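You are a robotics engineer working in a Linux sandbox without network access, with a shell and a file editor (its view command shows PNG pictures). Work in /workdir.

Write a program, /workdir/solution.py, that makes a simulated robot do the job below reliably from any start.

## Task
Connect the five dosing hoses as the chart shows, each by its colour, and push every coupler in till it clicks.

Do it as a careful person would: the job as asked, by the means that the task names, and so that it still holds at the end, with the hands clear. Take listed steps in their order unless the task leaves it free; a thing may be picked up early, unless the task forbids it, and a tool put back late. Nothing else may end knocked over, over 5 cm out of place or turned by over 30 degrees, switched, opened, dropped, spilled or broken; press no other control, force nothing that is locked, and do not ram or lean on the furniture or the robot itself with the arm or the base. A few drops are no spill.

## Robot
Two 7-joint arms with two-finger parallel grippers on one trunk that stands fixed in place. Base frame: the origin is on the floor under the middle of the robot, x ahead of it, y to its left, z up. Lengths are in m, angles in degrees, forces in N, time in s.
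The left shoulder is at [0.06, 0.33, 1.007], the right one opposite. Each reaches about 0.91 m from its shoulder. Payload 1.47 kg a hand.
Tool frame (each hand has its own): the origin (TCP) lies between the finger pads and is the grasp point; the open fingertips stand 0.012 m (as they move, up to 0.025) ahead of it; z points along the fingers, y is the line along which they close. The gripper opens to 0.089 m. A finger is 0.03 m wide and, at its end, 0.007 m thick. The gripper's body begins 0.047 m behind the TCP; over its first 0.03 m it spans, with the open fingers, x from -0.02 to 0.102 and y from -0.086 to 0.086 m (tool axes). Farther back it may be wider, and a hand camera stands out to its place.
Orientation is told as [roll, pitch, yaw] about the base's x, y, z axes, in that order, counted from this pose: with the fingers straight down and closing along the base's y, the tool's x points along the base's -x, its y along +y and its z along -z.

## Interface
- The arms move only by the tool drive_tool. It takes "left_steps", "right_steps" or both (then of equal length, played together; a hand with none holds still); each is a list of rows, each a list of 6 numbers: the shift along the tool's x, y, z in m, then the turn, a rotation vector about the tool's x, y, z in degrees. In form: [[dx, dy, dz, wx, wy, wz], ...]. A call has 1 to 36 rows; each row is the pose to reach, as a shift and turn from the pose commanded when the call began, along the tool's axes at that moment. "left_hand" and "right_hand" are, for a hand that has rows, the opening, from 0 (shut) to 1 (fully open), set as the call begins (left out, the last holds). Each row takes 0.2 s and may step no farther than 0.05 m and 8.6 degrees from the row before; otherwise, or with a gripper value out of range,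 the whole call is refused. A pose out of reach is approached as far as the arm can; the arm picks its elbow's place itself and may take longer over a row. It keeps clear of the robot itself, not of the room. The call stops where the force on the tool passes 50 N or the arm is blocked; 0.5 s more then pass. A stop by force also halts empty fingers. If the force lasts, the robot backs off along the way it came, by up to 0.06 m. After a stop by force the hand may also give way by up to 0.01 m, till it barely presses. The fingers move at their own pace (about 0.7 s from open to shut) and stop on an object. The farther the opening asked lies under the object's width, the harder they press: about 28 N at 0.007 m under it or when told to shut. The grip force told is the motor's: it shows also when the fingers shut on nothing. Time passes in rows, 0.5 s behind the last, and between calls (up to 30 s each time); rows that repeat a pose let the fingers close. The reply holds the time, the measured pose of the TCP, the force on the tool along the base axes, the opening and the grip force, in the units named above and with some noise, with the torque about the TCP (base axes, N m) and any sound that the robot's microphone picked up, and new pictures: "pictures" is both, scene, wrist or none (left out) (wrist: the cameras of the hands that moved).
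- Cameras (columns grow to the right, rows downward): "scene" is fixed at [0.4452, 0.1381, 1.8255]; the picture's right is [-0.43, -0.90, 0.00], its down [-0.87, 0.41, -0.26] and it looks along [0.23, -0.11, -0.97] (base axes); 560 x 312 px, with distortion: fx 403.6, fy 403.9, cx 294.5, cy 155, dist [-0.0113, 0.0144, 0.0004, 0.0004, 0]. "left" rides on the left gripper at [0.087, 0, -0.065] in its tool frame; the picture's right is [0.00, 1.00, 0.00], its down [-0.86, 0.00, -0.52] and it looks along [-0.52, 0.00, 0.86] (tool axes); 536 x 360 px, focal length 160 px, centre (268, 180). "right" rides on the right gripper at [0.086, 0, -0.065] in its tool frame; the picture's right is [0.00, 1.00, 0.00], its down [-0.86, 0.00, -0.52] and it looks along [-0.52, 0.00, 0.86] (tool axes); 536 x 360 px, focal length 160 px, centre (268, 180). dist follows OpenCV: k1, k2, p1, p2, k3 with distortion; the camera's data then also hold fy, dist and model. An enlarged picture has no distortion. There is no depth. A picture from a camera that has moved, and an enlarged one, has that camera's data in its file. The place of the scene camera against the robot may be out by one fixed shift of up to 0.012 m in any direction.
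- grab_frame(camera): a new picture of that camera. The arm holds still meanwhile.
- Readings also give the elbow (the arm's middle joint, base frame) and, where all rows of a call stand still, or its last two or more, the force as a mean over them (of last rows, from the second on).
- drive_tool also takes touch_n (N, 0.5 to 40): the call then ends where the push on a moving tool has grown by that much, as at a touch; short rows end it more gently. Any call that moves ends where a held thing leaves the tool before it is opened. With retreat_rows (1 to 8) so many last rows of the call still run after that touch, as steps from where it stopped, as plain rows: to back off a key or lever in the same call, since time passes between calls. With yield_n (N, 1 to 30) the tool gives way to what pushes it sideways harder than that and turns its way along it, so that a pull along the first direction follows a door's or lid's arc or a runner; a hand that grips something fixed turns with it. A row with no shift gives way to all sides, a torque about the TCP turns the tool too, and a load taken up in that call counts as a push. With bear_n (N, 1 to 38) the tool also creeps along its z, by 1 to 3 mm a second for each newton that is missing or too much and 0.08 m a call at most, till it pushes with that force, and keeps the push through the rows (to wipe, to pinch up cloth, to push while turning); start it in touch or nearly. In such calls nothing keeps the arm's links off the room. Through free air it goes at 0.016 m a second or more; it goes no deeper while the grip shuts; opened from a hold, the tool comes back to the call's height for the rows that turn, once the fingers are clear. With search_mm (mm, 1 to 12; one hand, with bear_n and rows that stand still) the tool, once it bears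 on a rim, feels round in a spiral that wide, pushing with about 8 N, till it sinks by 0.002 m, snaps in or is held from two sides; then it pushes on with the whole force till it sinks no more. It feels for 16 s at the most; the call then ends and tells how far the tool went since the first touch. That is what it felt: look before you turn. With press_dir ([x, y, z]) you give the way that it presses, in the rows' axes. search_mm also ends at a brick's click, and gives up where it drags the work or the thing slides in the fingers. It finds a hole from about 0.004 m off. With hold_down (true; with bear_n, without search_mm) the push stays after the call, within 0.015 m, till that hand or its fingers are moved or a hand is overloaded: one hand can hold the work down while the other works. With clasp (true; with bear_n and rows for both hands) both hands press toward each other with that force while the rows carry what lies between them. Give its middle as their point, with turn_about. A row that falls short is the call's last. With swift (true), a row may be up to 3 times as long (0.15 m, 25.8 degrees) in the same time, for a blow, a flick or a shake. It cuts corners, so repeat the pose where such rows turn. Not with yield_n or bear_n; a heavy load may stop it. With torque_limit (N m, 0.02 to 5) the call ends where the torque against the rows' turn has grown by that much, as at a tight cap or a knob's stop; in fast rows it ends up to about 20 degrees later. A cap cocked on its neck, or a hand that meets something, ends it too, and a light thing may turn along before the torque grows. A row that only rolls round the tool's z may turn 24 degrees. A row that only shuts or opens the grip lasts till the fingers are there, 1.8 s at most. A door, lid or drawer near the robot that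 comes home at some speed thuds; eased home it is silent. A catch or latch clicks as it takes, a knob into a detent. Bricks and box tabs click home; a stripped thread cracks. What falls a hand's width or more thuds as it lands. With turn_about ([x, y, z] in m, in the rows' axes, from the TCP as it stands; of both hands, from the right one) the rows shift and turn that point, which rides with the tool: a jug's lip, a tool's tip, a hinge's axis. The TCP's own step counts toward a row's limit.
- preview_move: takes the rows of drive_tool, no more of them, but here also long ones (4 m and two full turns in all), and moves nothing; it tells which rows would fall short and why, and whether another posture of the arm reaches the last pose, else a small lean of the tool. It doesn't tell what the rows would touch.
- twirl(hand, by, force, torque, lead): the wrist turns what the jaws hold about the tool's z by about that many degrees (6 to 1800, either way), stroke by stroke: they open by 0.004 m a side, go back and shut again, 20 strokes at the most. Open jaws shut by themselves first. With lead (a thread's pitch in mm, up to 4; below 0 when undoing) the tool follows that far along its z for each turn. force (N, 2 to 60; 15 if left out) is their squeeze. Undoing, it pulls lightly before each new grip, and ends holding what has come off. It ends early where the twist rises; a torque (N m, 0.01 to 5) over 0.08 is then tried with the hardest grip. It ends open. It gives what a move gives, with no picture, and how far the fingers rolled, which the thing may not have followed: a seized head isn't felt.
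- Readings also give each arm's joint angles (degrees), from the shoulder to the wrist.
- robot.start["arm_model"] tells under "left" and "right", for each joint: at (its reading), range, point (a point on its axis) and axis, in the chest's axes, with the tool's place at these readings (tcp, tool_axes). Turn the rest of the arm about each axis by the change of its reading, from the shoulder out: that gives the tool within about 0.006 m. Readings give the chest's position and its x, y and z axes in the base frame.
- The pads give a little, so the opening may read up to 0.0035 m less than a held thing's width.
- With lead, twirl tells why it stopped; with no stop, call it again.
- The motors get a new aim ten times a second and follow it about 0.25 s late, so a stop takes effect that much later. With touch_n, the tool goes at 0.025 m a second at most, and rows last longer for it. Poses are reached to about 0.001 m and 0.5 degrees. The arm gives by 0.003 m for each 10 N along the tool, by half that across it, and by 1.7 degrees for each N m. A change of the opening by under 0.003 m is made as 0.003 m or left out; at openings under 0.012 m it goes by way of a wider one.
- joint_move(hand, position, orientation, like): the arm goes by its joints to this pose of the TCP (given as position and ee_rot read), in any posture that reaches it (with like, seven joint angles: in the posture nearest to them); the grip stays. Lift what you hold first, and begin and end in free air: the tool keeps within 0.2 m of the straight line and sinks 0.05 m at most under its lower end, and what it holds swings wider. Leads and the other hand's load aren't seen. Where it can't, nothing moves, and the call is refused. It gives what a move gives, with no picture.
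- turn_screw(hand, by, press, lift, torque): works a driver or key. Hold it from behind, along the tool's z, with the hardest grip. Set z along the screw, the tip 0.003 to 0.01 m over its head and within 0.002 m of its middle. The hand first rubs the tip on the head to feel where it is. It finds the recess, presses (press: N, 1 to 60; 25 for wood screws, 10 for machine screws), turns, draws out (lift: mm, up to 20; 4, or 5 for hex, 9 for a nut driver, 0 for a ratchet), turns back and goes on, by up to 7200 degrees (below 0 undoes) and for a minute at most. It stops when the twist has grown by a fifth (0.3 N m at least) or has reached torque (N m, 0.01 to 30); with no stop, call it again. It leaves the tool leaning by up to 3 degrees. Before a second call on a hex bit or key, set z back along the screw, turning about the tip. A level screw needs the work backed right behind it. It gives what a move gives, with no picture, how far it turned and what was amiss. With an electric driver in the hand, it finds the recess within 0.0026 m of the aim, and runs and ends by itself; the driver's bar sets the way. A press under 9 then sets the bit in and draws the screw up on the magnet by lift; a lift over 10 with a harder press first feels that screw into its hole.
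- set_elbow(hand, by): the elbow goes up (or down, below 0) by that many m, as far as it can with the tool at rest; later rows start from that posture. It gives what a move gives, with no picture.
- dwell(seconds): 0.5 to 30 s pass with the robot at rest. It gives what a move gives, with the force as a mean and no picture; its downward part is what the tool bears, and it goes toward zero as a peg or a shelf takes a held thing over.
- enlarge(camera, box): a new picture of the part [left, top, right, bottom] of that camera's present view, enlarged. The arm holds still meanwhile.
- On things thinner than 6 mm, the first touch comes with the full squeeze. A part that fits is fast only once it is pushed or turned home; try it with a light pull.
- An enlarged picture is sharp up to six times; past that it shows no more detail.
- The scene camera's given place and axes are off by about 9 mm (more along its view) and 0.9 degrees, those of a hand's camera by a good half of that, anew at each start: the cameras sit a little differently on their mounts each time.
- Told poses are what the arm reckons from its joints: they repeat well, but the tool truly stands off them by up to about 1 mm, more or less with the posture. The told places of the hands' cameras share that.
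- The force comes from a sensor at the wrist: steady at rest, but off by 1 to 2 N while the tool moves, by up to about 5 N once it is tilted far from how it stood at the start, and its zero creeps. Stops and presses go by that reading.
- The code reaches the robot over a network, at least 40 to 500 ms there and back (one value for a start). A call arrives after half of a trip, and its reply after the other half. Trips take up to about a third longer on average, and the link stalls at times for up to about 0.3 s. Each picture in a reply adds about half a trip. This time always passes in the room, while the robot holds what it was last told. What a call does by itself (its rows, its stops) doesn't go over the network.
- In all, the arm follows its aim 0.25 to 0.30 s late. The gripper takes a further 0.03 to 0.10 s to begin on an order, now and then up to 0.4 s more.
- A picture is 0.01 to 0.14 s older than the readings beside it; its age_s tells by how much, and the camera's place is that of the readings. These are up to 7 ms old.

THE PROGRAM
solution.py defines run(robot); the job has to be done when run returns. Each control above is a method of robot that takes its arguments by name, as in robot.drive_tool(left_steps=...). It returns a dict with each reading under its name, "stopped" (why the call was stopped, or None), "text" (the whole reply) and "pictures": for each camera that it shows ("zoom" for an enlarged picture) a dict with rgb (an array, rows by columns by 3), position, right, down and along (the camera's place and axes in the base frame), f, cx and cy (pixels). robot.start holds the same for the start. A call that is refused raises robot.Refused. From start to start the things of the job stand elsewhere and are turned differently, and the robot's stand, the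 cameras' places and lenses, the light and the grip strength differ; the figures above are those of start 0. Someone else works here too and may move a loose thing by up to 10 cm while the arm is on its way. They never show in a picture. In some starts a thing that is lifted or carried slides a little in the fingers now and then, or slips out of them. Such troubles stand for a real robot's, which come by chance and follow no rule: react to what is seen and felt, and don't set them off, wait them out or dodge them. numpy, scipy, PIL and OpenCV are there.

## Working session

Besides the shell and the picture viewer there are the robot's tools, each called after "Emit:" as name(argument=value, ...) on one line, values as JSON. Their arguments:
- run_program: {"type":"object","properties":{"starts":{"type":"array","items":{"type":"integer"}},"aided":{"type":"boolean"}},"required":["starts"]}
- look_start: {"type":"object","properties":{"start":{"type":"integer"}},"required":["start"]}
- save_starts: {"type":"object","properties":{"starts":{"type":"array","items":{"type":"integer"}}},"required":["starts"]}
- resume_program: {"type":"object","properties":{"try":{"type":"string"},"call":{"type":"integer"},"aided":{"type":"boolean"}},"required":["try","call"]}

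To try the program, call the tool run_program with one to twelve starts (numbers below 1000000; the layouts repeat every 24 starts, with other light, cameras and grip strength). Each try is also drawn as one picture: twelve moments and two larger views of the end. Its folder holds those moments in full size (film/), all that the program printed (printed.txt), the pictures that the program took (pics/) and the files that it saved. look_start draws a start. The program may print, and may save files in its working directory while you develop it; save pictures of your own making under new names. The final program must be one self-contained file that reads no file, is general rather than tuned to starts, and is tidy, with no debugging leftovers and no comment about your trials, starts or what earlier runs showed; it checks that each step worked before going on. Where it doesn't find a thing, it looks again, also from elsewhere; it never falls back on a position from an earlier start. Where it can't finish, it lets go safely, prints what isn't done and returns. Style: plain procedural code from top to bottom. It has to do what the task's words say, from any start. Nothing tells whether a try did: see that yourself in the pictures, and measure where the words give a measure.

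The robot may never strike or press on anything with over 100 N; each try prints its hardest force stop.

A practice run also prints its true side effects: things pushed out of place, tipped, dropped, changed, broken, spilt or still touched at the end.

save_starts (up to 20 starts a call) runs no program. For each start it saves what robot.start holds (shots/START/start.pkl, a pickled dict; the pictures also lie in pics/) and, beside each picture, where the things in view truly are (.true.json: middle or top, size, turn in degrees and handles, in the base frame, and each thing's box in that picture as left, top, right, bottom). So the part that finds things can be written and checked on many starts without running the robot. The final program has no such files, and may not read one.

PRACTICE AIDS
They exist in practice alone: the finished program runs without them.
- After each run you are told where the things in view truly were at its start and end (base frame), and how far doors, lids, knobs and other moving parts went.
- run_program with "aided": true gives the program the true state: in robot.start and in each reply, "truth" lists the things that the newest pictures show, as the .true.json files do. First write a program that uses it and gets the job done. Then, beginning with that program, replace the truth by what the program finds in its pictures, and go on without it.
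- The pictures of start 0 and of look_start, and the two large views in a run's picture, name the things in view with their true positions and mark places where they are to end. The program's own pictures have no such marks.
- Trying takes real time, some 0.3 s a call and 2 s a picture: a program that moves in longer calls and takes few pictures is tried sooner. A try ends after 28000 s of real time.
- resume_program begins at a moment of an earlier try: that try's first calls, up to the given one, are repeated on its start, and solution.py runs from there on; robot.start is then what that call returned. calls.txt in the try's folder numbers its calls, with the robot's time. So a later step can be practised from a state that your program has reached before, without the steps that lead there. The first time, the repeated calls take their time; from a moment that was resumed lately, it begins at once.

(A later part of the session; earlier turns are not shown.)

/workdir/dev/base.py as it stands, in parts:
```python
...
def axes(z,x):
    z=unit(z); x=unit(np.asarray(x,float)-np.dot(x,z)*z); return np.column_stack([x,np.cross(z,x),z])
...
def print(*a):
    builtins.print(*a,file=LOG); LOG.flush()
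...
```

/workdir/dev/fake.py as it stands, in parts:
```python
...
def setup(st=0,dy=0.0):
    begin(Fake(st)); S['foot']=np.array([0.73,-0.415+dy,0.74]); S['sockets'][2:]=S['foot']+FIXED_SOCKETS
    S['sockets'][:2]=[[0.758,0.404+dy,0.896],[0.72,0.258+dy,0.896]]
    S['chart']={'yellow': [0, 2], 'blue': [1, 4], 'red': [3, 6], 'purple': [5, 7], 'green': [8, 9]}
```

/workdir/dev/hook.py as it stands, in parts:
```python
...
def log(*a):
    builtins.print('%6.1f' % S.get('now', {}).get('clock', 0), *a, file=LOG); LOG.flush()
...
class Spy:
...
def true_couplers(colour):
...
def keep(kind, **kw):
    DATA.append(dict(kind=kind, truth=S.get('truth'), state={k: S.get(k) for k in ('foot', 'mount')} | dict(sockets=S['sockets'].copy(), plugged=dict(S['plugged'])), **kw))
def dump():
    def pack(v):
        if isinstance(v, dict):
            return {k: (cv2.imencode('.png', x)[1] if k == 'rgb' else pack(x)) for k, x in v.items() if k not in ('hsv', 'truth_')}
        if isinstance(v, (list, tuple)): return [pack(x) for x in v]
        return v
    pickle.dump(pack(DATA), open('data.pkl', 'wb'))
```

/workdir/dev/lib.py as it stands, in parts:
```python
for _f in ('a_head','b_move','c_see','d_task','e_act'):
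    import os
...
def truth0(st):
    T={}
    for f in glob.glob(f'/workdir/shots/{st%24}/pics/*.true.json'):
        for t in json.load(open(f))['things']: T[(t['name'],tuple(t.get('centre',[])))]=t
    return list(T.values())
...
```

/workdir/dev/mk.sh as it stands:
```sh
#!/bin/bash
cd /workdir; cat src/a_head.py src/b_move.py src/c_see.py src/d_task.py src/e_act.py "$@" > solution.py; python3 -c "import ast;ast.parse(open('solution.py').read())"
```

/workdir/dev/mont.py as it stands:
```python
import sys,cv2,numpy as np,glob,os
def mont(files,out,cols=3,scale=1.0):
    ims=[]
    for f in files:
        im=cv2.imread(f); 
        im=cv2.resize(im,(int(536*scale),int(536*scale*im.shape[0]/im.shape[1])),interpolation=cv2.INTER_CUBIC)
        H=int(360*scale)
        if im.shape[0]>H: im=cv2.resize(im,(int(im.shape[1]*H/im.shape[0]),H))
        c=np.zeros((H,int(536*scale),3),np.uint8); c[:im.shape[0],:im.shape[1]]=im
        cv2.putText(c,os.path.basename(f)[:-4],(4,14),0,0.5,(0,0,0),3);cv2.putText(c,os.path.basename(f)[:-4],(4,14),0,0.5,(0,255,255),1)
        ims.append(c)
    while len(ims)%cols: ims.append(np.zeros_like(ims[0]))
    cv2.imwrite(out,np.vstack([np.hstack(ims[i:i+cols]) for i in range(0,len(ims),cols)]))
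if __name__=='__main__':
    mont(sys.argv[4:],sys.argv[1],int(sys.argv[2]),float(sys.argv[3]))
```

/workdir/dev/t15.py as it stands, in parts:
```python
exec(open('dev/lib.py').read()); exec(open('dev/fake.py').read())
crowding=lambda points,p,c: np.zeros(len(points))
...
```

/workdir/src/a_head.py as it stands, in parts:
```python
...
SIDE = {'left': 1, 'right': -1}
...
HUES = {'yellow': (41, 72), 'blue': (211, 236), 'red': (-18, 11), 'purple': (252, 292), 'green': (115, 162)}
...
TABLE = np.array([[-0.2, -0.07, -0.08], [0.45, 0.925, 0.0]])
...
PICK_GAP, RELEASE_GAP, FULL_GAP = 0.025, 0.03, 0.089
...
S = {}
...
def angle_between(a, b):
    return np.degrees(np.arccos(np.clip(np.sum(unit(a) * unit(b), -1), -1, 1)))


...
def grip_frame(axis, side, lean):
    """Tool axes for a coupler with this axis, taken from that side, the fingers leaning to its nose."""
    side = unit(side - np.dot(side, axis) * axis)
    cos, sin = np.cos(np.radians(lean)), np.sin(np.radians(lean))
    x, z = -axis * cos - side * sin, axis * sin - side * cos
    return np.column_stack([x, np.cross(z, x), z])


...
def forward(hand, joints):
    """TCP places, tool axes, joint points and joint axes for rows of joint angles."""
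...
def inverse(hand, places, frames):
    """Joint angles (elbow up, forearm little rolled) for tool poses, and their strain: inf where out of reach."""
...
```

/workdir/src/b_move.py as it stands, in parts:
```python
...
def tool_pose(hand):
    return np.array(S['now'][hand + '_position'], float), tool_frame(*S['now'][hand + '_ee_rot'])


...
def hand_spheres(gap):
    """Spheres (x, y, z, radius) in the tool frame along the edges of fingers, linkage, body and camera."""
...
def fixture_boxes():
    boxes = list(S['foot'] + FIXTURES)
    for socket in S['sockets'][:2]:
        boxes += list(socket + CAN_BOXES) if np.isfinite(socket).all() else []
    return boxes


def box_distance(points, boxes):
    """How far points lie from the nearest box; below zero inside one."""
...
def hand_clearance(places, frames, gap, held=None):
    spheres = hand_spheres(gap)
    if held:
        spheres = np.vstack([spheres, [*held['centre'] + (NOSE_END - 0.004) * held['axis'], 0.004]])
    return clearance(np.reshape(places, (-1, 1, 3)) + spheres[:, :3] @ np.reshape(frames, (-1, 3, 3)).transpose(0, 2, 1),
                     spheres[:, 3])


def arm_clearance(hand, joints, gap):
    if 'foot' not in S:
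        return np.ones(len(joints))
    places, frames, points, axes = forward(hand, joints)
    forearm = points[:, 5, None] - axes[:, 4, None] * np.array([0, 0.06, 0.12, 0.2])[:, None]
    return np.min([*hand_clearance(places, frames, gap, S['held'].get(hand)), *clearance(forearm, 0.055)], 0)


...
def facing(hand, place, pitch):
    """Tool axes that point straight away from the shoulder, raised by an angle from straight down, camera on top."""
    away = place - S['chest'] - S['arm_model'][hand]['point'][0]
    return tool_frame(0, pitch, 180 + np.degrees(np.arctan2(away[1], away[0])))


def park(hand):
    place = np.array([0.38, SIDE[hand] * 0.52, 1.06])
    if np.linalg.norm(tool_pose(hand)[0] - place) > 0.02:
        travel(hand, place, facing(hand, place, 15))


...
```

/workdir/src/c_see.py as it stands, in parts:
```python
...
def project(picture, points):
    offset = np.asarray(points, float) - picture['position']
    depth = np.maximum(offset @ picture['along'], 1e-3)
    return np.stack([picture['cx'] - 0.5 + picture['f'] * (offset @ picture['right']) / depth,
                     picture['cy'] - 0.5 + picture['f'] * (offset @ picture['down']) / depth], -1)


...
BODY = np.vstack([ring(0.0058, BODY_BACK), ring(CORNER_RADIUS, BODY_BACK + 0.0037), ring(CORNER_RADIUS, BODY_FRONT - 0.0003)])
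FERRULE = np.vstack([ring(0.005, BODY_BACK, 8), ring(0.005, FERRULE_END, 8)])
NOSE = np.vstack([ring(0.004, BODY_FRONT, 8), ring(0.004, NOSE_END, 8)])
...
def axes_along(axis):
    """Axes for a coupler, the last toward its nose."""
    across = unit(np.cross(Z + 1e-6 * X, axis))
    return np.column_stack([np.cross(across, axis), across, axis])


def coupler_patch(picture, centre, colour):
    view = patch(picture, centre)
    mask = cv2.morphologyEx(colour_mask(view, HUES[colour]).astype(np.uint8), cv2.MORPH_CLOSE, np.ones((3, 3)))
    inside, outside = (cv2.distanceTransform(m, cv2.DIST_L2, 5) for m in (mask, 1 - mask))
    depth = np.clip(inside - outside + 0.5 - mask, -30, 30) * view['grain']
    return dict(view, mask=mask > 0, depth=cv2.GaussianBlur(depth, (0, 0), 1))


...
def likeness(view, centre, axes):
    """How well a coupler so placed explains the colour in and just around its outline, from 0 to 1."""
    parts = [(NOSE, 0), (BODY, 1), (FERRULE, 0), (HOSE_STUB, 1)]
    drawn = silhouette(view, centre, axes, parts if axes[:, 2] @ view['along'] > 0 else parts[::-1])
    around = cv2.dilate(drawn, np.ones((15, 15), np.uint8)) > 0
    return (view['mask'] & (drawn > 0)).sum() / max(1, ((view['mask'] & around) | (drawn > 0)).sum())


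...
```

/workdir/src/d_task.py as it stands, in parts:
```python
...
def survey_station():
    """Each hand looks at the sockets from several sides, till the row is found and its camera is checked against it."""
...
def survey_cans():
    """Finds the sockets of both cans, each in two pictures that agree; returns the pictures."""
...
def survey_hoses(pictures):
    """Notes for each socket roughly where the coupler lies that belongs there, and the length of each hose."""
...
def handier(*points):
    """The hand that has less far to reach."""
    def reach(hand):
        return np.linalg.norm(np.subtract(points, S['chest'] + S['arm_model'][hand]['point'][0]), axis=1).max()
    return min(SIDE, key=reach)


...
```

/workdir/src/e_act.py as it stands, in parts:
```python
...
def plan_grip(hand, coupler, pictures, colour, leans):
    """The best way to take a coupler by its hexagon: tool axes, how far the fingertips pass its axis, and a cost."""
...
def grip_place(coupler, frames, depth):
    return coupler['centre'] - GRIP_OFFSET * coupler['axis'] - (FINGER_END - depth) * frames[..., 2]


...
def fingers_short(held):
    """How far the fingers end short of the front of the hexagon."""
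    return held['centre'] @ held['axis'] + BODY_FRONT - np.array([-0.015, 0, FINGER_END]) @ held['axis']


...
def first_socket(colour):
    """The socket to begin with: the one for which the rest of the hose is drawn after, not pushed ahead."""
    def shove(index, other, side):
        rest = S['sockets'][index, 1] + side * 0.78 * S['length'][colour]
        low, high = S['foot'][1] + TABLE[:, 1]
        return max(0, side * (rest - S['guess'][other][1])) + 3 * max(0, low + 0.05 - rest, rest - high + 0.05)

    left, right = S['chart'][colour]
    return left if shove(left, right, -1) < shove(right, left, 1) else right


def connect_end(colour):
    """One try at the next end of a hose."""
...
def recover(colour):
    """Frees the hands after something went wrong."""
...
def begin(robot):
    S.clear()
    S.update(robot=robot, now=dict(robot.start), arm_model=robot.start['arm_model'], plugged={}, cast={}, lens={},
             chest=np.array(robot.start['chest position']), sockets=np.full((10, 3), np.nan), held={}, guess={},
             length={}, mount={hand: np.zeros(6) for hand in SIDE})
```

```bash
cd /workdir && cat > src/f_run.py <<'EOF'


def open_ends(colour):
    return sum(index not in S['plugged'] for index in S['chart'][colour])


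def connect_hose(colour):
    for _ in range(7):
        if not open_ends(colour):
            return
        try:
            connect_end(colour)
        except RuntimeError as trouble:
            print('%s hose: %s' % (colour, trouble))
            recover(colour)


def run(robot):
    begin(robot)
    try:
        pictures = survey_station()
        survey_hoses(pictures + survey_cans())
        for colour in sorted(S['chart'], key=lambda colour: sum(S['guess'][i][0] for i in S['chart'][colour])):
            connect_hose(colour)
    except RuntimeError as trouble:
        print('Stopped: %s' % trouble)
    for hand in SIDE:
        park(hand)
    print(S['plugged'])
EOF
sed -i 's/src\/e_act.py "/src\/e_act.py src\/f_run.py "/' dev/mk.sh; sed -i "s/'e_act')/'e_act','f_run')/" dev/lib.py
cat >> dev/hook.py <<'EOF'
SHOTS = []
def draw(view, fit, label, s=2):
    im = cv2.resize(view['rgb'][:, :, ::-1], None, fx=s, fy=s, interpolation=cv2.INTER_CUBIC)
    for part, c in ((BODY, (255, 0, 255)), (FERRULE, (255, 255, 0)), (NOSE, (0, 160, 255))):
        p = ((project(view, fit['centre'] + part @ fit['axes'].T) + 0.5) * s - 0.5)
        cv2.polylines(im, [cv2.convexHull(np.round(p * 8).astype(np.int32))], True, c, 1, shift=3)
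    im = im[70:330, 70:330].copy()
    cv2.putText(im, '%s %.2f' % (label, likeness(view, fit['centre'], fit['axes'])), (3, 14), 0, 0.5, (0, 255, 255))
    return im
def vs_truth(colour, c):
    T = true_couplers(colour)
    if not T: return ''
    t = min(T, key=lambda t: np.linalg.norm(t['centre'] - c['centre']))
    return 'err %s tilt %.0f/%s %s' % (np.round((c['centre'] - t['centre']) * 1000, 1), angle_between(c['axis'], -Z), t['tilt'], '' if t['axis'] is None else 'ang %.0f' % angle_between(t['axis'], c['axis']))
def wrap(name, after=None, before=None):
    f = globals()[name]
    def g(*a, **k):
        if before: before(*a, **k)
        r = f(*a, **k)
        if after: after(r, *a, **k)
        return r
    globals()[name] = g
def _measured(r, pictures, colour, centre):
    log('  measure', colour, r['centre'], r['axis'].round(2), 'match %.2f' % r['match'], vs_truth(colour, r))
    for p in pictures: SHOTS.append(draw(coupler_patch(p, r['centre'], colour), r, '#%d m' % S['robot'].n))
def _refit(r, hand, colour, coupler, *a):
    log('  refit', 'held' if hand in S['held'] else 'free', 'moved', np.round(tool_pose(hand)[1].T @ (r['centre'] - coupler['centre']) * 1000, 1), 'turned %.1f' % angle_between(r['axis'], coupler['axis']), 'match %.2f' % r['match'], vs_truth(colour, r))
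    SHOTS.append(draw(coupler_patch(S['lastclose'], r['centre'], colour), r, '#%d r' % S['robot'].n))
def _close(r, *a): S['lastclose'] = r
wrap('close_picture', _close)
wrap('measure_coupler', _measured)
wrap('refit', _refit)
wrap('coupler_spots', lambda r, p, c: log('  spots', c, len(r), np.round(r[:5], 3).tolist()))
wrap('look_at', lambda r, hand, point, views: keep('look', wide=r[0], close=r[1], guess=point) if KEEP else None)
wrap('plan_grip', lambda r, hand, c, p, col, leans: log('  grip', hand, 'cost %.2f' % r['cost'], *(['depth %.3f' % r['depth'], 'lean %.0f' % (90 - angle_between(r['frame'][:, 2], c['axis'])), 'z', r['frame'][:, 2].round(2)] if 'depth' in r else [])))
wrap('check_hold', lambda r, hand, c: log('  held', S['held'][hand]['centre'], 'lean %.1f' % (90 - angle_between(Z, S['held'][hand]['axis'])), 'short %.4f' % fingers_short(S['held'][hand])))
wrap('sight_socket', lambda r, hand, i: log('  socket', i, r, 'was', S['sockets'][i]))
wrap('connect_end', before=lambda c: log('=== END', c, S['plugged'], [S['guess'][i].round(3).tolist() for i in S['chart'][c]]))
wrap('let_go', lambda r, hand: log('  let go', S['plugged']))
wrap('recover', before=lambda c: log('!!! RECOVER', traceback.format_exc().split('\n')[-2]))
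wrap('survey_hoses', lambda r, p: log('survey', S['foot'], S['sockets'][:2].ravel(), S['mount'], S['length'], S['chart']))
KEEP = True
_run = run
def run(robot):
    try: _run(Spy(robot))
    except Exception:
        log(traceback.format_exc()); print(traceback.format_exc()[-400:])
    for k in range(0, len(SHOTS), 30):
        ims = SHOTS[k:k + 30]; ims += [np.zeros_like(ims[0])] * (-len(ims) % 6)
        cv2.imwrite('fits%d.png' % (k // 30), np.vstack([np.hstack(ims[i:i + 6]) for i in range(0, len(ims), 6)]))
    dump()
EOF
cat > dev/x2.py <<'EOF'
_connect_hose = connect_hose
def connect_hose(colour):
    if len(S.setdefault('done', [])) < 2:
        S['done'].append(colour)
        for _ in range(3):
            if open_ends(colour):
                try: connect_end(colour)
                except RuntimeError as t:
                    print(colour, t); recover(colour)
EOF
dev/mk.sh dev/hook.py dev/x2.py
cat > dev/t16.py <<'EOF'
exec(open('dev/lib.py').read()); exec(open('dev/fake.py').read())
crowding=lambda points,p,c: np.zeros(len(points))
for st,dy in ((0,0),(8,-0.1),(11,0),(21,-0.09),(12,0.11)):
    setup(st,dy); T=truth0(st)
    for c in HUES:
        e=sorted([np.array(t['centre']) for t in T if t['name']==c+' coupler'],key=lambda p:-p[1])
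        S['guess'].update(zip(S['chart'][c],e)); S['length'][c]=np.linalg.norm(e[0]-e[1])-0.046
        i=first_socket(c); k=S['chart'][c].index(i); ax=Y*(1-2*k)
        cp=dict(centre=e[k],axis=ax,axes=axes_along(ax)); socket=S['sockets'][i]
        able = [hand for hand in SIDE if inverse(hand, socket + [-0.02, 0, 0.04], facing(hand, socket, 80))[1] < 1]
        t=time.time(); G=[plan_grip(h,cp,None,c,(10,16,22,28)) for h in able]
        print(st,c,i,e[k],handier(e[k],socket),[(g.get('hand'),round(g['cost'],2),round(g.get('depth',-1),3),g['frame'][:,2].round(2).tolist() if 'frame' in g else None) for g in G],round(time.time()-t,1))
EOF
python3 dev/t16.py 2>&1 | sed 's/np.float64//g'
```

```text
0 yellow 0 [0.627 0.433 0.748] left [('left', (1.71), (0.002), [0.13, 0.17, -0.98])] 0.3
0 blue 1 [0.601 0.324 0.748] left [('left', (1.73), (0.002), [0.13, 0.17, -0.98]), ('right', (inf), (0.0), [0.25, 0.17, -0.95])] 0.7
0 red 3 [0.578 0.015 0.748] left [('left', (0.81), (0.005), [-0.0, 0.17, -0.98]), ('right', (0.82), (0.005), [-0.0, 0.17, -0.98])] 0.7
0 purple 7 [0.565 0.092 0.748] right [('right', (0.81), (0.005), [-0.0, -0.17, -0.98])] 0.3
0 green 9 [ 0.641 -0.411  0.748] right [('right', (0.85), (0.005), [-0.0, -0.17, -0.98])] 0.4
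8 yellow 0 [0.635 0.331 0.748] left [('left', (1.71), (0.002), [0.13, 0.17, -0.98])] 0.4
8 blue 1 [0.599 0.133 0.748] left [('left', (1.64), (0.003), [-0.0, 0.28, -0.96]), ('right', (0.81), (0.005), [-0.0, 0.17, -0.98])] 0.7
8 red 3 [ 0.566 -0.094  0.748] right [('left', (0.81), (0.005), [-0.0, 0.17, -0.98]), ('right', (0.83), (0.005), [-0.0, 0.17, -0.98])] 0.7
8 purple 7 [ 0.577 -0.013  0.748] right [('right', (0.81), (0.005), [-0.0, -0.17, -0.98])] 0.3
8 green 9 [ 0.621 -0.537  0.748] right [('right', (0.82), (0.005), [-0.0, -0.17, -0.98])] 0.3
11 yellow 2 [ 0.639 -0.002  0.748] left [('left', (2.04), (0.002), [0.13, -0.17, -0.98]), ('right', (2.05), (0.002), [0.13, -0.17, -0.98])] 0.7
11 blue 1 [0.691 0.295 0.748] left [(None, inf, -1, None), (None, inf, -1, None)] 0.6
11 red 3 [ 0.574 -0.018  0.748] left [('left', (0.81), (0.005), [-0.0, 0.17, -0.98]), ('right', (0.82), (0.005), [-0.0, 0.17, -0.98])] 0.7
11 purple 7 [0.563 0.102 0.748] right [('right', (0.81), (0.005), [-0.0, -0.17, -0.98])] 0.3
11 green 9 [ 0.695 -0.439  0.748] right [(None, inf, -1, None)] 0.3
21 yellow 0 [0.635 0.35  0.748] left [('left', (1.71), (0.002), [0.13, 0.17, -0.98])] 0.3
21 blue 1 [0.614 0.181 0.748] left [('left', (2.35), (0.0), [0.25, 0.17, -0.95]), ('right', (1.03), (0.005), [-0.0, 0.17, -0.98])] 0.6
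21 red 3 [ 0.586 -0.1    0.748] right [('left', (1.69), (0.002), [0.13, 0.17, -0.98]), ('right', (0.83), (0.005), [-0.0, 0.17, -0.98])] 0.6
21 purple 7 [0.575 0.005 0.748] right [('right', (0.81), (0.005), [-0.0, -0.17, -0.98])] 0.3
21 green 9 [ 0.693 -0.505  0.748] right [(None, inf, -1, None)] 0.3
12 yellow 2 [0.651 0.1   0.748] left [('left', (2.38), (0.0), [0.25, -0.17, -0.95]), ('right', (2.41), (0.0), [0.25, -0.17, -0.95])] 0.7
12 blue 1 [0.611 0.3   0.748] left [('left', (0.83), (0.005), [-0.0, 0.17, -0.98])] 0.3
12 red 3 [0.577 0.103 0.748] left [('left', (0.82), (0.005), [-0.0, 0.17, -0.98]), ('right', (0.81), (0.005), [-0.0, 0.17, -0.98])] 0.6
12 purple 7 [0.569 0.206 0.748] right [('left', (0.84), (0.005), [-0.0, -0.17, -0.98]), ('right', (inf), (0.0), [-0.25, -0.17, -0.95])] 0.7
12 green 9 [ 0.643 -0.312  0.748] right [('right', (1.24), (0.005), [-0.0, -0.17, -0.98])] 0.3
```

```bash
cd /workdir && cat > dev/t17.py <<'EOF'
exec(open('dev/lib.py').read()); exec(open('dev/fake.py').read())
setup(0,0)
for c,ax in (([0.627,0.433,0.748],Y),([0.601,0.324,0.748],Y),([0.639,-0.002,0.748],-Y),([0.651,-0.002,0.748],-Y)):
    cp=dict(centre=np.array(c),axis=ax); f=grip_frame(ax,Z,10); p=grip_place(cp,f,0.005)
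    sp=hand_spheres(PICK_GAP); P=p+sp[:,:3]@f.T; d=box_distance(P,fixture_boxes())-sp[:,3]
    q,s=inverse('left',p,f)
    print(hand_clearance(p,f,PICK_GAP),sp[d.argmin()],q.round(),s,arm_clearance('left',q,PICK_GAP),forward('left',q)[0]-p)
EOF
python3 dev/t17.py
```

```text
(array([0.0005]), array([0.0312])) [-0.019  -0.0638 -0.045   0.002 ] [[ -3.  35.  -4. 104. -12.  41. -87.]] [0.0265] [-0.0125] [[0. 0. 0.]]
(array([0.0005]), array([0.0192])) [ 0.     -0.0638 -0.045   0.002 ] [[  8.  31.  -4. 111. -13.  40. -75.]] [0.0285] [-0.0217] [[ 0. -0.  0.]]
(array([0.0005]), array([-0.0033])) [ 0.019   0.0638 -0.045   0.002 ] [[ 24.  48.   3.  82.   9.  46. 110.]] [0.0157] [-0.0033] [[ 0. -0.  0.]]
(array([0.0005]), array([-0.0103])) [ 0.0177  0.052  -0.0373  0.0017] [[ 24.  50.   3.  78.   9.  48. 110.]] [0.0149] [-0.0103] [[ 0. -0.  0.]]
```

```bash
cd /workdir && cat >> dev/t17.py <<'EOF'
q=np.array([[ -3. , 35.,  -4. ,104., -12.,  41., -87.]])
pl,fr,pts,ax=forward('left',q); print(pl,pts[0],ax[0])
fa=pts[:,5,None]-ax[:,4,None]*np.array([0,0.06,0.12,0.2])[:,None]; print(fa,box_distance(fa,fixture_boxes()))
EOF
python3 dev/t17.py | tail -20
```

```text
(array([0.0005]), array([0.0192])) [ 0.     -0.0638 -0.045   0.002 ] [[  8.  31.  -4. 111. -13.  40. -75.]] [0.0285] [-0.0217] [[ 0. -0.  0.]]
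(array([0.0005]), array([-0.0033])) [ 0.019   0.0638 -0.045   0.002 ] [[ 24.  48.   3.  82.   9.  46. 110.]] [0.0157] [-0.0033] [[ 0. -0.  0.]]
(array([0.0005]), array([-0.0103])) [ 0.0177  0.052  -0.0373  0.0017] [[ 24.  50.   3.  78.   9.  48. 110.]] [0.0149] [-0.0103] [[ 0. -0.  0.]]
[[0.6254 0.4237 0.7658]] [[0.06   0.3299 1.0071]
 [0.06   0.3299 1.0071]
 [0.2278 0.3387 1.2471]
 [0.2705 0.3446 1.2171]
 [0.5513 0.3838 1.0099]
 [0.5513 0.3838 1.0099]
 [0.6265 0.3973 0.9132]] [[ 0.      0.     -1.    ]
 [-0.0524  0.9986  0.    ]
 [-0.5727 -0.03   -0.8192]
 [-0.1093  0.9932  0.0399]
 [-0.6497 -0.1018  0.7534]
 [ 0.0495  0.9832  0.1756]
 [ 0.0074 -0.1761  0.9843]]
[[[0.5513 0.3838 1.0099]
  [0.5903 0.3899 0.9647]
  [0.6292 0.396  0.9195]
  [0.6812 0.4042 0.8592]]] [[0.1536 0.1298 0.1043 0.0428]]
```

```bash
cd /workdir && python3 dev/mont.py v/m.png 3 1.2 runs/007_start0/film/*0[1-9]*.png 2>&1 | tail -1; ls runs/007_start0/film
```

```text
00_0s.png
01_11s.png
02_15s.png
03_23s.png
04_47s.png
05_49s.png
06_62s.png
07_67s.png
08_70s.png
09_91s.png
10_97s.png
11_105s.png
```

```bash
cd /workdir && python3 - <<'EOF'
p='src/b_move.py'; s=open(p).read()
s=s.replace('''    places, frames, points, axes = forward(hand, joints)
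    forearm = points[:, 5, None] - axes[:, 4, None] * np.array([0, 0.06, 0.12, 0.2])[:, None]
''','''    places, frames, points, _ = forward(hand, joints)
    forearm = np.linspace(points[:, 5], points[:, 3], 5, axis=1)
''')
open(p,'w').write(s)
p='src/e_act.py'; s=open(p).read()
s=s.replace('''    def shove(index, other, side):
        rest = S['sockets'][index, 1] + side * 0.78 * S['length'][colour]
        low, high = S['foot'][1] + TABLE[:, 1]
        return max(0, side * (rest - S['guess'][other][1])) + 3 * max(0, low + 0.05 - rest, rest - high + 0.05)

    left, right = S['chart'][colour]
    return left if shove(left, right, -1) < shove(right, left, 1) else right
''','''    def cost(index, other, side):
        rest = S['sockets'][index, 1] + side * 0.78 * S['length'][colour]
        low, high = S['foot'][1] + TABLE[:, 1]
        shove, overhang = max(0, side * (rest - S['guess'][other][1])), max(0, low + 0.05 - rest, rest - high + 0.05)
        return shove + 3 * overhang + 0.8 * max(0, S['guess'][index][0] - S['foot'][0] + 0.11)

    left, right = S['chart'][colour]
    return left if cost(left, right, -1) < cost(right, left, 1) else right
''')
open(p,'w').write(s)
EOF
python3 dev/t16.py 2>&1 | sed 's/np.float64//g'; dev/mk.sh dev/hook.py dev/x2.py
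```

```text
0 yellow 0 [0.627 0.433 0.748] left [('left', (0.83), (0.005), [-0.0, 0.17, -0.98])] 0.4
0 blue 1 [0.601 0.324 0.748] left [('left', (0.83), (0.005), [-0.0, 0.17, -0.98]), ('right', (inf), (0.0), [0.25, 0.17, -0.95])] 0.7
0 red 3 [0.578 0.015 0.748] left [('left', (0.81), (0.005), [-0.0, 0.17, -0.98]), ('right', (0.82), (0.005), [-0.0, 0.17, -0.98])] 0.8
0 purple 7 [0.565 0.092 0.748] right [('right', (0.81), (0.005), [-0.0, -0.17, -0.98])] 0.4
0 green 9 [ 0.641 -0.411  0.748] right [('right', (0.85), (0.005), [-0.0, -0.17, -0.98])] 0.4
8 yellow 0 [0.635 0.331 0.748] left [('left', (0.82), (0.005), [-0.0, 0.17, -0.98])] 0.4
8 blue 1 [0.599 0.133 0.748] left [('left', (0.82), (0.005), [-0.0, 0.17, -0.98]), ('right', (0.81), (0.005), [-0.0, 0.17, -0.98])] 0.7
8 red 3 [ 0.566 -0.094  0.748] right [('left', (0.81), (0.005), [-0.0, 0.17, -0.98]), ('right', (0.83), (0.005), [-0.0, 0.17, -0.98])] 0.7
8 purple 7 [ 0.577 -0.013  0.748] right [('right', (0.81), (0.005), [-0.0, -0.17, -0.98])] 0.4
8 green 9 [ 0.621 -0.537  0.748] right [('right', (0.82), (0.005), [-0.0, -0.17, -0.98])] 0.4
11 yellow 0 [0.623 0.463 0.748] left [('left', (0.83), (0.005), [-0.0, 0.17, -0.98])] 0.4
11 blue 1 [0.691 0.295 0.748] left [(None, inf, -1, None), (None, inf, -1, None)] 0.6
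11 red 3 [ 0.574 -0.018  0.748] left [('left', (0.81), (0.005), [-0.0, 0.17, -0.98]), ('right', (0.82), (0.005), [-0.0, 0.17, -0.98])] 0.8
11 purple 7 [0.563 0.102 0.748] right [('right', (0.81), (0.005), [-0.0, -0.17, -0.98])] 0.4
11 green 9 [ 0.695 -0.439  0.748] right [(None, inf, -1, None)] 0.3
21 yellow 0 [0.635 0.35  0.748] left [('left', (0.82), (0.005), [-0.0, 0.17, -0.98])] 0.4
21 blue 1 [0.614 0.181 0.748] left [('left', (1.04), (0.005), [-0.0, 0.17, -0.98]), ('right', (1.03), (0.005), [-0.0, 0.17, -0.98])] 0.7
21 red 3 [ 0.586 -0.1    0.748] right [('left', (1.69), (0.002), [0.13, 0.17, -0.98]), ('right', (0.83), (0.005), [-0.0, 0.17, -0.98])] 0.7
21 purple 7 [0.575 0.005 0.748] right [('right', (0.81), (0.005), [-0.0, -0.17, -0.98])] 0.4
21 green 9 [ 0.693 -0.505  0.748] right [(None, inf, -1, None)] 0.3
12 yellow 0 [0.638 0.566 0.748] left [('left', (0.82), (0.005), [-0.0, 0.17, -0.98])] 0.4
12 blue 1 [0.611 0.3   0.748] left [('left', (0.83), (0.005), [-0.0, 0.17, -0.98])] 0.4
12 red 3 [0.577 0.103 0.748] left [('left', (0.82), (0.005), [-0.0, 0.17, -0.98]), ('right', (0.81), (0.005), [-0.0, 0.17, -0.98])] 0.7
12 purple 7 [0.569 0.206 0.748] right [('left', (0.84), (0.005), [-0.0, -0.17, -0.98]), ('right', (inf), (0.0), [-0.25, -0.17, -0.95])] 0.7
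12 green 9 [ 0.643 -0.312  0.748] right [('right', (1.24), (0.005), [-0.0, -0.17, -0.98])] 0.4
```

Emit:
run_program(starts=[0,8], aided=true)

```text
start 0: the program ran to its end; ended at 466 s after 190 calls; force stops 0; side effects: none; picture: runs/011_start0/film.png
truly, at the start (base frame, m): blue dosing hose middle [0.605, 0.061, 0.744]; blue coupler middle [0.601, 0.324, 0.748], turned -29.0 degrees; blue coupler middle [0.609, -0.202, 0.748], turned -26.0 degrees; green dosing hose middle [0.652, -0.264, 0.744]; green coupler middle [0.662, -0.116, 0.748], turned -31.0 degrees; green coupler middle [0.641, -0.411, 0.748], turned -16.0 degrees; red dosing hose middle [0.587, -0.198, 0.744]; red coupler middle [0.578, 0.015, 0.748], turned 6.0 degrees; red coupler middle [0.596, -0.411, 0.748], turned 2.0 degrees; yellow dosing hose middle [0.644, 0.201, 0.744]; yellow coupler middle [0.627, 0.433, 0.748], turned 17.0 degrees; yellow coupler middle [0.662, -0.031, 0.748], turned 34.0 degrees; purple dosing hose middle [0.571, 0.265, 0.744]; purple coupler middle [0.578, 0.438, 0.748], turned -19.0 degrees; purple coupler middle [0.565, 0.092, 0.748], turned -18.0 degrees; rinse aid jerrycan middle [0.769, 0.259, 0.823], turned -88.0 degrees
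truly, at the end (base frame, m): blue dosing hose middle [0.568, 0.06, 0.744]; blue coupler middle [0.564, 0.319, 0.748], turned -9.0 degrees; blue coupler middle [0.612, -0.198, 0.748], turned 12.0 degrees; green dosing hose middle [0.652, -0.264, 0.744]; green coupler middle [0.662, -0.116, 0.748], turned -31.0 degrees; green coupler middle [0.641, -0.411, 0.748], turned -16.0 degrees; red dosing hose middle [0.585, -0.197, 0.744]; red coupler middle [0.558, 0.014, 0.748], turned 27.0 degrees; red coupler middle [0.596, -0.41, 0.748], turned 38.0 degrees; yellow dosing hose middle [0.626, 0.219, 0.744]; yellow coupler middle [0.629, 0.45, 0.748], turned 23.0 degrees; yellow coupler middle [0.658, -0.012, 0.748], turned 82.0 degrees; purple dosing hose middle [0.592, 0.184, 0.751]; purple coupler middle [0.586, 0.024, 0.749], turned -18.0 degrees; purple coupler middle [0.656, 0.329, 0.75], turned 131.0 degrees; cutlery polisher stop button middle [0.564, 0.62, 0.77], slid to -0.0 (shut 0.0, open 0.004)
truly, parts that move: cutlery polisher stop button slides from 0 (shut) to 4 (open) mm: -0 at the start, -0 to -0 on the way, -0 at the end
purple the fingers cover the front of the purple coupler
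purple the purple coupler did not click in
purple the purple coupler did not click in
red the fingers met something beside the red coupler
red the fingers met something beside the red coupler
red the fingers met something beside the red coupler
{}

start 8: the program ran to its end; ended at 363 s after 234 calls; force stops 0; side effects: dose purple hose a on the floor; dose purple hose b on the floor; picture: runs/011_start8/film.png
truly, at the start (base frame, m): blue dosing hose middle [0.61, -0.13, 0.744]; blue coupler middle [0.599, 0.133, 0.748], turned -27.0 degrees; blue coupler middle [0.62, -0.392, 0.748], turned -25.0 degrees; green dosing hose middle [0.631, -0.389, 0.744]; green coupler middle [0.639, -0.241, 0.748], turned -31.0 degrees; green coupler middle [0.621, -0.537, 0.748], turned -16.0 degrees; red dosing hose middle [0.574, -0.307, 0.744]; red coupler middle [0.566, -0.094, 0.748], turned 5.0 degrees; red coupler middle [0.582, -0.519, 0.748], turned 2.0 degrees; yellow dosing hose middle [0.641, 0.098, 0.744]; yellow coupler middle [0.635, 0.331, 0.748], turned 15.0 degrees; yellow coupler middle [0.649, -0.135, 0.748], turned 29.0 degrees; purple dosing hose middle [0.582, 0.159, 0.744]; purple coupler middle [0.589, 0.332, 0.748], turned -19.0 degrees; purple coupler middle [0.577, -0.013, 0.748], turned -18.0 degrees
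truly, at the end (base frame, m): blue dosing hose middle [0.616, -0.133, 0.744]; blue coupler middle [0.6, 0.13, 0.748], turned -53.0 degrees; blue coupler middle [0.617, -0.396, 0.748], turned -16.0 degrees; green dosing hose middle [0.633, -0.408, 0.744]; green coupler middle [0.641, -0.26, 0.748], turned 26.0 degrees; green coupler middle [0.62, -0.555, 0.748], turned -2.0 degrees; red dosing hose middle [0.701, -0.189, 0.857]; red coupler middle [0.726, -0.046, 0.823], turned 25.0 degrees; red coupler middle [0.639, -0.356, 0.758], turned 146.0 degrees; yellow dosing hose middle [0.641, 0.098, 0.744]; yellow coupler middle [0.635, 0.331, 0.748], turned 15.0 degrees; yellow coupler middle [0.649, -0.135, 0.748], turned 29.0 degrees; purple dosing hose middle [0.413, -0.026, 0.006]; cutlery polisher stop button middle [0.564, 0.52, 0.77], slid to -0.0 (shut 0.0, open 0.004); cutlery polisher start button middle [0.564, 0.6, 0.77], slid to -0.0 (shut 0.0, open 0.004); cutlery polisher lid middle [0.754, 0.658, 0.889], turned to -0.0 degrees (shut 0.0, open 97.0)
truly, parts that move: cutlery polisher stop button slides from 0 (shut) to 4 (open) mm: -0 at the start, -0 to -0 on the way, -0 at the end; cutlery polisher start button slides from 0 (shut) to 4 (open) mm: -0 at the start, -0 to -0 on the way, -0 at the end; cutlery polisher lid turns from 0 (shut) to 97 (open) degrees: -0 at the start, -0 to -0 on the way, -0 at the end
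red the fingers cover the front of the red coupler
red the red coupler is not between the fingers
purple the purple coupler did not click in
purple no loose purple coupler was found
purple no loose purple coupler was found
{3: 'red'}
```

```bash
cd /workdir && grep -v "grab_frame\|enlarge" runs/011_start0/log.txt | cut -c1-230 | sed -n '22,130p'
```

```text
  56.8 #26 joint r  [0.3871, -0.2474, 0.9551] [ 14 -47   1 167   0  33   0] dq 0 F [0.8, -0.8, 0.0] gap 0.0889  
  59.0 #27 joint r  [0.3949, 0.0257, 0.8501] [ 42   4   5 146  -3   4   2] dq 4 F [0.4, -0.9, -0.3] gap 0.0889  
  61.7 #30 joint r  [0.4557, 0.1654, 0.9098] [ 50  21   2 107  -2  30   1] dq 2 F [0.1, -1.0, -0.2] gap 0.0889  
  65.2   spots purple 1 [[0.563, 0.096, 0.753]]
  65.2   measure purple [0.5651 0.0927 0.747 ] [ 0.01 -1.   -0.06] match 0.89 err [ 0.1  0.7 -1. ] tilt 86/90 ang 4
  65.2   grip right cost 0.79 depth 0.005 lean 10 z [ 0.   -0.11 -0.99]
  65.2 #33 drive r {'right_hand': 0.28} [0.4557, 0.1656, 0.9107] [ 49  21   2 107  -1  30   1]  F [0.2, -0.9, -0.2] gap 0.0244  
  69.2 #34 joint r  [0.565, 0.1091, 0.8173] [ 42  54   0  60  -5  71 -46] dq 1 F [0.0, 0.4, 0.4] gap 0.0244  
  71.4   refit free moved [-0.7 -0.5  0.1] turned 2.2 match 0.88 err [-0.4 -0.  -1. ] tilt 85/90 ang 5
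  71.4 #36 drive r  [0.5649, 0.106, 0.7879] [ 42  55   0  63  -6  66 -45]  F [0.0, 0.5, 0.1] gap 0.0244  
  73.9 #37 drive r {'touch_n': 3} [0.5653, 0.1024, 0.7664] [ 42  56   0  64  -6  64 -45]  F [-0.1, -0.4, 2.2] gap 0.0249  
  76.6 #38 drive r {'right_hand': 0.0} [0.5643, 0.1033, 0.7666] [ 42  56   0  64  -6  64 -45]  F [-1.4, -0.2, 2.9] gap 0.0185  
  78.5 #39 drive r {'touch_n': 8} [0.5652, 0.1031, 0.8005] [ 42  54   1  63  -6  67 -46]  F [0.2, 0.4, -0.8] gap 0.0185  
  81.1   refit held moved [-1.   0.  -0.6] turned 3.8 match 0.65 err [ 0.3 -0.2 -0.2] tilt 82/90 ang 8
  81.1   held [-0.0091  0.      0.0199] lean 14.7 short 0.0060
  81.1 #41 joint r  [0.5779, -0.0667, 0.8222] [ 24  22   2 122 -15  16 -30] dq 0 F [0.6, -0.4, -0.2] gap 0.0185  
  84.4 #42 joint r  [0.5898, -0.2355, 0.844] [ -3  21   4 145 -24 -36 -15] dq 0 F [1.7, -1.4, -0.1] gap 0.0185  
  86.7 #43 joint r  [0.6683, -0.2367, 0.8383] [ 12  48   0 127   7 -71  -2] dq 0 F [1.5, -1.1, -0.3] gap 0.0185  
  88.6   socket 7 [ 0.7296 -0.274   0.7857] was [ 0.7301 -0.2751  0.7857]
  88.6   refit held moved [ 4.  -0.1 -0.4] turned 5.7 match 0.62 err [ 0.8 -0.2  3.4] tilt 6/9 ang 16
  88.6   held [-0.0051 -0.0001  0.0195] lean 20.3 short 0.0018
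  88.6 #46 drive r  [0.7133, -0.2752, 0.8326] [  6  48  -2 121  -1 -58   1]  F [2.0, -1.1, -0.2] gap 0.0185  
  92.2 #47 drive r {'bear_n': 22, 'search_mm': 6} [0.7199, -0.2765, 0.8244] [  6  50  -2 118  -1 -59   1]  F [2.5, -1.1, 8.9] gap 0.0185  ['the right tool went since the first touch: [0.0073, -0.0014, -0.0019]']
 110.3 #48 drive r {'touch_n': 8} [0.7173, -0.2769, 0.829] [  6  48  -2 120  -1 -57   1]  F [1.7, -1.3, -0.1] gap 0.0185  
 112.2   refit held moved [ 1.4 -0.1 -4.4] turned 9.3 match 0.69 err [-1.9  0.4  4.2] tilt 9/21 ang 11
 112.2   held [-0.0037 -0.0002  0.0151] lean 11.0 short 0.0000
 112.2 !!! RECOVER RuntimeError: the fingers cover the front of the purple coupler
 112.2 #50 joint r  [0.6669, -0.1836, 0.8629] [ 16  26  -3 130  -4 -25 -10] dq 1 F [1.3, -1.2, -0.6] gap 0.0185  
 115.2 #51 joint r  [0.6476, -0.137, 0.8669] [ 20  22  -3 127  -6  -9 -14] dq 3 F [1.2, -1.1, 0.0] gap 0.0185  
 116.8 #52 joint r  [0.6406, -0.0901, 0.8478] [ 24  25  -1 118  -4   8 -23] dq 1 F [0.8, -1.1, -0.3] gap 0.0185  
 118.5 #53 joint r  [0.6245, -0.0436, 0.846] [ 28  28  -1 108  -5  24 -29] dq 1 F [1.0, -1.0, 0.2] gap 0.0185  
 120.2 #54 joint r  [0.6203, 0.0037, 0.8212] [ 32  37   0  92  -5  40 -35] dq 1 F [0.6, -0.3, 0.2] gap 0.0185  
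 121.8 #55 joint r  [0.6003, 0.0977, 0.7951] [ 40  62   0  49  -6  73 -48] dq 1 F [0.4, 0.1, -0.1] gap 0.0185  
 123.9 #56 drive r {'touch_n': 3} [0.5999, 0.0977, 0.7669] [ 40  64   0  50  -6  70 -48]  F [0.4, 0.1, 0.6] gap 0.0185 stopped in row 12 (right hand): the force on the tool changed by as much as was asked; the commanded 
 127.2 #57 drive r {'right_hand': 0.34} [0.5999, 0.0977, 0.7669] [ 40  64   0  50  -6  70 -48]  F [0.3, 0.0, -0.1] gap 0.0299  
 128.9 #58 drive r  [0.5994, 0.1015, 0.8117] [ 40  62   0  47  -6  75 -48]  F [0.0, 0.0, 0.3] gap 0.0299  
 130.8   let go {}
 130.8 === END purple {} [[0.578, 0.438, 0.749], [0.6, 0.092, 0.75]]
 130.8 #59 joint r  [0.4292, 0.0217, 0.8499] [ 45   7  -1 142   0   5   0] dq 1 F [0.6, -0.9, 0.0] gap 0.0299  
 134.0 #62 joint r  [0.4893, 0.1625, 0.9096] [ 47  25   2 102  -2  32   1] dq 1 F [0.4, -0.8, -0.2] gap 0.0299  
 137.6   spots purple 2 [[0.653, 0.108, 0.762], [0.565, 0.073, 0.75]]
 137.6   measure purple [0.566  0.0724 0.7476] [ 0.49 -0.87 -0.02] match 0.83 err [-0.   0.4 -1.4] tilt 89/90 ang 1
 137.6 #65 joint r  [0.4349, -0.1794, 0.9846] [ 21 -24   1 143  -1  46   0] dq 0 F [0.8, -0.5, 0.2] gap 0.0299  
 141.6 #66 joint r  [0.3802, -0.5195, 1.0601] [-31 -33   0 136   0  62   0] dq 0 F [0.6, 0.1, 0.0] gap 0.0299  
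 144.6 #67 joint l  [0.3947, 0.0032, 0.8495] [ 40   1   4 150  -2   4   2] dq 3 F [0.3, 1.0, -0.4] gap 0.0889  
 147.4 #70 joint l  [0.4553, 0.1438, 0.9094] [ 26 -14   0 150   0  22   0] dq 0 F [0.0, 0.6, 0.1] gap 0.0889  
 150.8   spots purple 1 [[0.569, 0.071, 0.741]]
 150.8   measure purple [0.5673 0.0718 0.7474] [ 0.5  -0.86 -0.06] match 0.78 err [ 1.3 -0.2 -1.6] tilt 86/90 ang 4
 150.8   grip right cost 1.43 depth 0.005 lean 10 z [ 0.06 -0.1  -0.99]
 150.8 #73 joint l  [0.3807, 0.5198, 1.0602] [-30 -33  -1 136   0  62   0] dq 1 F [-0.3, 0.1, 0.6] gap 0.0889  
 156.2 #74 drive r {'right_hand': 0.28} [0.3798, -0.5205, 1.0599] [-31 -33   0 136   0  62   0]  F [0.4, 0.0, -0.1] gap 0.0249  
 158.6 #75 joint r  [0.4687, -0.2186, 0.9386] [ 14  -5   2 127  -3  61 -38] dq 2 F [0.0, 0.2, -0.1] gap 0.0249  
 161.6 #76 joint r  [0.5583, 0.0858, 0.8171] [ 42  46   0  75  -7  61 -75] dq 1 F [-0.5, -0.5, 0.0] gap 0.0249  
 163.9   refit free moved [-0.1 -0.8  0.6] turned 1.3 match 0.82 err [ 0.7 -0.8 -2.2] tilt 85/90 ang 5
 163.9 #78 drive r  [0.5603, 0.0837, 0.788] [ 41  47   0  77  -8  56 -75]  F [0.1, 0.1, -0.2] gap 0.0249  
 166.9 #79 drive r {'touch_n': 3} [0.562, 0.0812, 0.7708] [ 41  49   0  77  -8  55 -74]  F [0.0, 0.1, 0.9] gap 0.0249 stopped in row 8 (right hand): the force on the tool changed by as much as was asked; the commanded  
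 169.6 #80 drive r {'right_hand': 0.0} [0.5621, 0.0812, 0.7715] [ 41  49   0  78  -8  55 -74]  F [0.6, 0.3, 1.6] gap 0.0172  
 171.3 #81 drive r {'touch_n': 8} [0.5616, 0.0809, 0.8055] [ 41  46   1  77  -8  58 -75]  F [-0.1, 0.1, -0.3] gap 0.0172  
 173.9   refit held moved [-2.4  1.6 -0.1] turned 5.9 match 0.51 err [ 2.8 -1.8 -1.1] tilt 80/90 ang 10
 173.9   held [-0.0107  0.0016  0.0249] lean 16.7 short 0.0088
 173.9 #83 joint r  [0.5734, -0.0779, 0.8264] [ 21  20   4 126 -21  10 -47] dq 0 F [0.7, -0.8, 0.0] gap 0.0172  
 177.0 #84 joint r  [0.5852, -0.2358, 0.8475] [ -9  22   6 144 -36 -39 -19] dq 1 F [1.3, -1.5, -0.4] gap 0.0172  
 179.6 #85 joint r  [0.6647, -0.2348, 0.8418] [ 12  46   0 129   7 -68  -2] dq 0 F [1.9, -1.0, -0.4] gap 0.0172  
 181.7   socket 7 [ 0.7298 -0.2739  0.7857] was [ 0.7301 -0.2751  0.7857]
 181.7   refit held moved [ 1.8 -0.8  1.5] turned 3.1 match 0.66 err [ 2.4  0.4 -2.4] tilt 3/11 ang 7
 181.7   held [-0.0089  0.0008  0.0264] lean 13.6 short 0.0074
 181.7 #88 drive r  [0.7055, -0.2756, 0.836] [  7  52  -2 120   0 -68   1]  F [1.6, -1.2, -0.5] gap 0.0172  
 185.1 #89 drive r {'bear_n': 22, 'search_mm': 6} [0.7115, -0.2764, 0.8235] [  5  55  -2 116  -5 -69   2]  F [0.9, -0.8, 9.0] gap 0.0161  ['the right tool went since the first touch: [0.0063, -0.0009, -0.0015]']
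 203.4 #90 drive r {'touch_n': 8} [0.7108, -0.2775, 0.8328] [  5  53  -3 118  -5 -68   2]  F [1.5, -1.6, -0.8] gap 0.0161  
 205.3   refit held moved [ 0.3 -0.6  3.6] turned 7.6 match 0.62 err [ 6.8  0.7 -2.6] tilt 8/13 ang 20
 205.3   held [-0.0086  0.0002  0.03  ] lean 21.1 short 0.0088
 205.3 #92 drive r  [0.7041, -0.2755, 0.8391] [  6  45  -2 124   0 -58   2]  F [1.8, -1.7, -0.3] gap 0.0161  
 207.7 #93 drive r {'bear_n': 28, 'search_mm': 9} [0.7106, -0.2769, 0.8263] [  6  49  -2 121  -2 -59   2]  F [1.9, 2.0, 6.7] gap 0.0161  ['the right tool went since the first touch: [0.0062, -0.0012, -0.0001]']
 226.3 #94 drive r {'touch_n': 8} [0.7086, -0.2814, 0.837] [  5  46  -2 122  -2 -57   2]  F [1.5, -1.2, -0.5] gap 0.0161  
 228.3   refit held moved [-2.2  0.8 -0.7] turned 6.0 match 0.68 err [ 5.1 -0.4 -4.6] tilt 6/20 ang 14
 228.3   held [-0.0108  0.001   0.0294] lean 15.2 short 0.0101
 228.3 #96 drive r  [0.7046, -0.2748, 0.8388] [  6  50  -2 121   0 -66   1]  F [1.8, -1.5, -0.2] gap 0.0161  
 230.6 #97 drive r {'bear_n': 34, 'search_mm': 12} [0.7085, -0.2689, 0.8242] [  5  54  -1 118  -3 -67   2]  F [-1.1, 1.2, 7.9] gap 0.0161  ['the right tool went since the first touch: [0.0037, 0.0059, -0.0005]']
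 249.0 #98 drive r {'touch_n': 8} [0.7085, -0.2719, 0.8369] [  5  51  -1 120  -3 -65   2]  F [1.9, -1.3, 0.0] gap 0.0161  
 250.9 !!! RECOVER RuntimeError: the purple coupler did not click in
 250.9 #99 joint r  [0.661, -0.1836, 0.8661] [ 14  27  -1 132  -3 -33 -18] dq 0 F [1.6, -1.2, 0.1] gap 0.0161  
 253.0 #100 joint r  [0.6374, -0.1393, 0.8801] [ 20  20  -3 132  -5 -17 -27] dq 1 F [0.9, -1.1, -0.1] gap 0.0161  
 254.7 #101 joint r  [0.6385, -0.0956, 0.8464] [ 22  25  -1 122  -4  -1 -38] dq 0 F [1.0, -1.4, -0.2] gap 0.0161  
 256.3 #102 joint r  [0.6152, -0.0064, 0.8274] [ 31  33   0 101  -6  31 -57] dq 1 F [0.3, -0.8, -0.1] gap 0.0161  
 258.3 #103 joint r  [0.5918, 0.0828, 0.809] [ 40  52   0  66  -7  64 -78] dq 1 F [-0.1, -0.2, -0.2] gap 0.0165  
 260.2 #104 drive r {'touch_n': 3} [0.5923, 0.0827, 0.7757] [ 40  54   0  67  -7  60 -77]  F [0.0, -0.3, 0.1] gap 0.0161  
 263.7 #105 drive r {'right_hand': 0.34} [0.5922, 0.0828, 0.7758] [ 40  54   0  67  -7  60 -77]  F [-0.2, 0.0, 0.3] gap 0.0299  
 265.4 #106 drive r  [0.59, 0.0874, 0.8212] [ 40  51   1  65  -7  65 -77]  F [0.3, -0.2, 0.0] gap 0.0299  
 267.4   let go {}
 267.4 === END purple {} [[0.578, 0.438, 0.749], [0.6, 0.071, 0.751]]
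 267.4 #107 joint r  [0.4289, 0.0014, 0.8514] [ 43   5  -1 144   1   5  -1] dq 1 F [-0.1, -0.9, -0.8] gap 0.0299  
 270.3 #110 joint r  [0.4903, 0.1413, 0.9113] [ 46  22   2 106  -1  30   1] dq 1 F [0.3, -0.8, -0.5] gap 0.0299  
 274.1   spots purple 1 [[0.57, 0.048, 0.752]]
 274.1   measure purple [0.5716 0.0453 0.7477] [ 0.21 -0.98  0.06] match 0.82 err [ 0.6  0.3 -1.3] tilt 93/90 ang 4
 274.1 #113 joint r  [0.4357, -0.1903, 0.9853] [ 20 -26   1 144   0  46   0] dq 0 F [0.5, -0.2, 0.1] gap 0.0299  
 278.3 #114 joint r  [0.38, -0.5203, 1.0603] [-31 -33   0 136   0  62   0] dq 0 F [0.7, 0.1, 0.2] gap 0.0299  
 280.5 #115 joint l  [0.3897, 0.2484, 0.9569] [ 14 -46   0 166   0  34   0] dq 0 F [-0.1, 0.9, 0.4] gap 0.0889  
 283.5 #116 joint l  [0.3989, -0.022, 0.8523] [ 43   4   3 146  -2   5   2] dq 3 F [0.2, 1.2, 0.2] gap 0.0889  
 285.9 #119 joint l  [0.4598, 0.1183, 0.9131] [ 28 -11   0 147   0  22   0] dq 0 F [0.2, 0.9, 0.1] gap 0.0889  
 289.1   spots purple 1 [[0.571, 0.048, 0.751]]
 289.1   measure purple [0.5726 0.0451 0.7478] [ 0.27 -0.96 -0.09] match 0.84 err [ 1.6  0.1 -1.2] tilt 85/90 ang 6
 289.1   grip right cost 1.77 depth 0.004 lean 10 z [-0.1  -0.12 -0.99]
 289.1 #122 joint l  [0.3811, 0.5198, 1.06] [-30 -33  -1 136   0  62   1] dq 1 F [-0.4, 0.1, 0.8] gap 0.0889  
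 294.4 #123 drive r {'right_hand': 0.28} [0.3801, -0.5197, 1.0603] [-31 -33   0 136   0  62   0]  F [0.6, 0.2, 0.3] gap 0.0253  
 296.1 #124 joint r  [0.4786, -0.2297, 0.9398] [ 11   1   3 119  -1  69 -34] dq 3 F [-0.1, -0.2, -0.2] gap 0.0253  
 299.2 #125 joint r  [0.5768, 0.0615, 0.8188] [ 37  53   1  60  -3  75 -68] dq 1 F [-0.2, 0.6, -0.3] gap 0.0253  
 301.7   refit free moved [ 0.6 -1.6 -0.2] turned 2.6 match 0.79 err [-0.1  0.2 -0.8] tilt 84/90 ang 6
 301.7 #127 drive r  [0.5736, 0.0587, 0.7897] [ 37  54   1  65  -3  70 -68]  F [-0.2, 0.3, -0.2] gap 0.0253  
 304.9 #128 drive r {'touch_n': 3} [0.5706, 0.0575, 0.7697] [ 37  54   1  67  -3  68 -68]  F [0.2, 0.9, 1.4] gap 0.0249  
```

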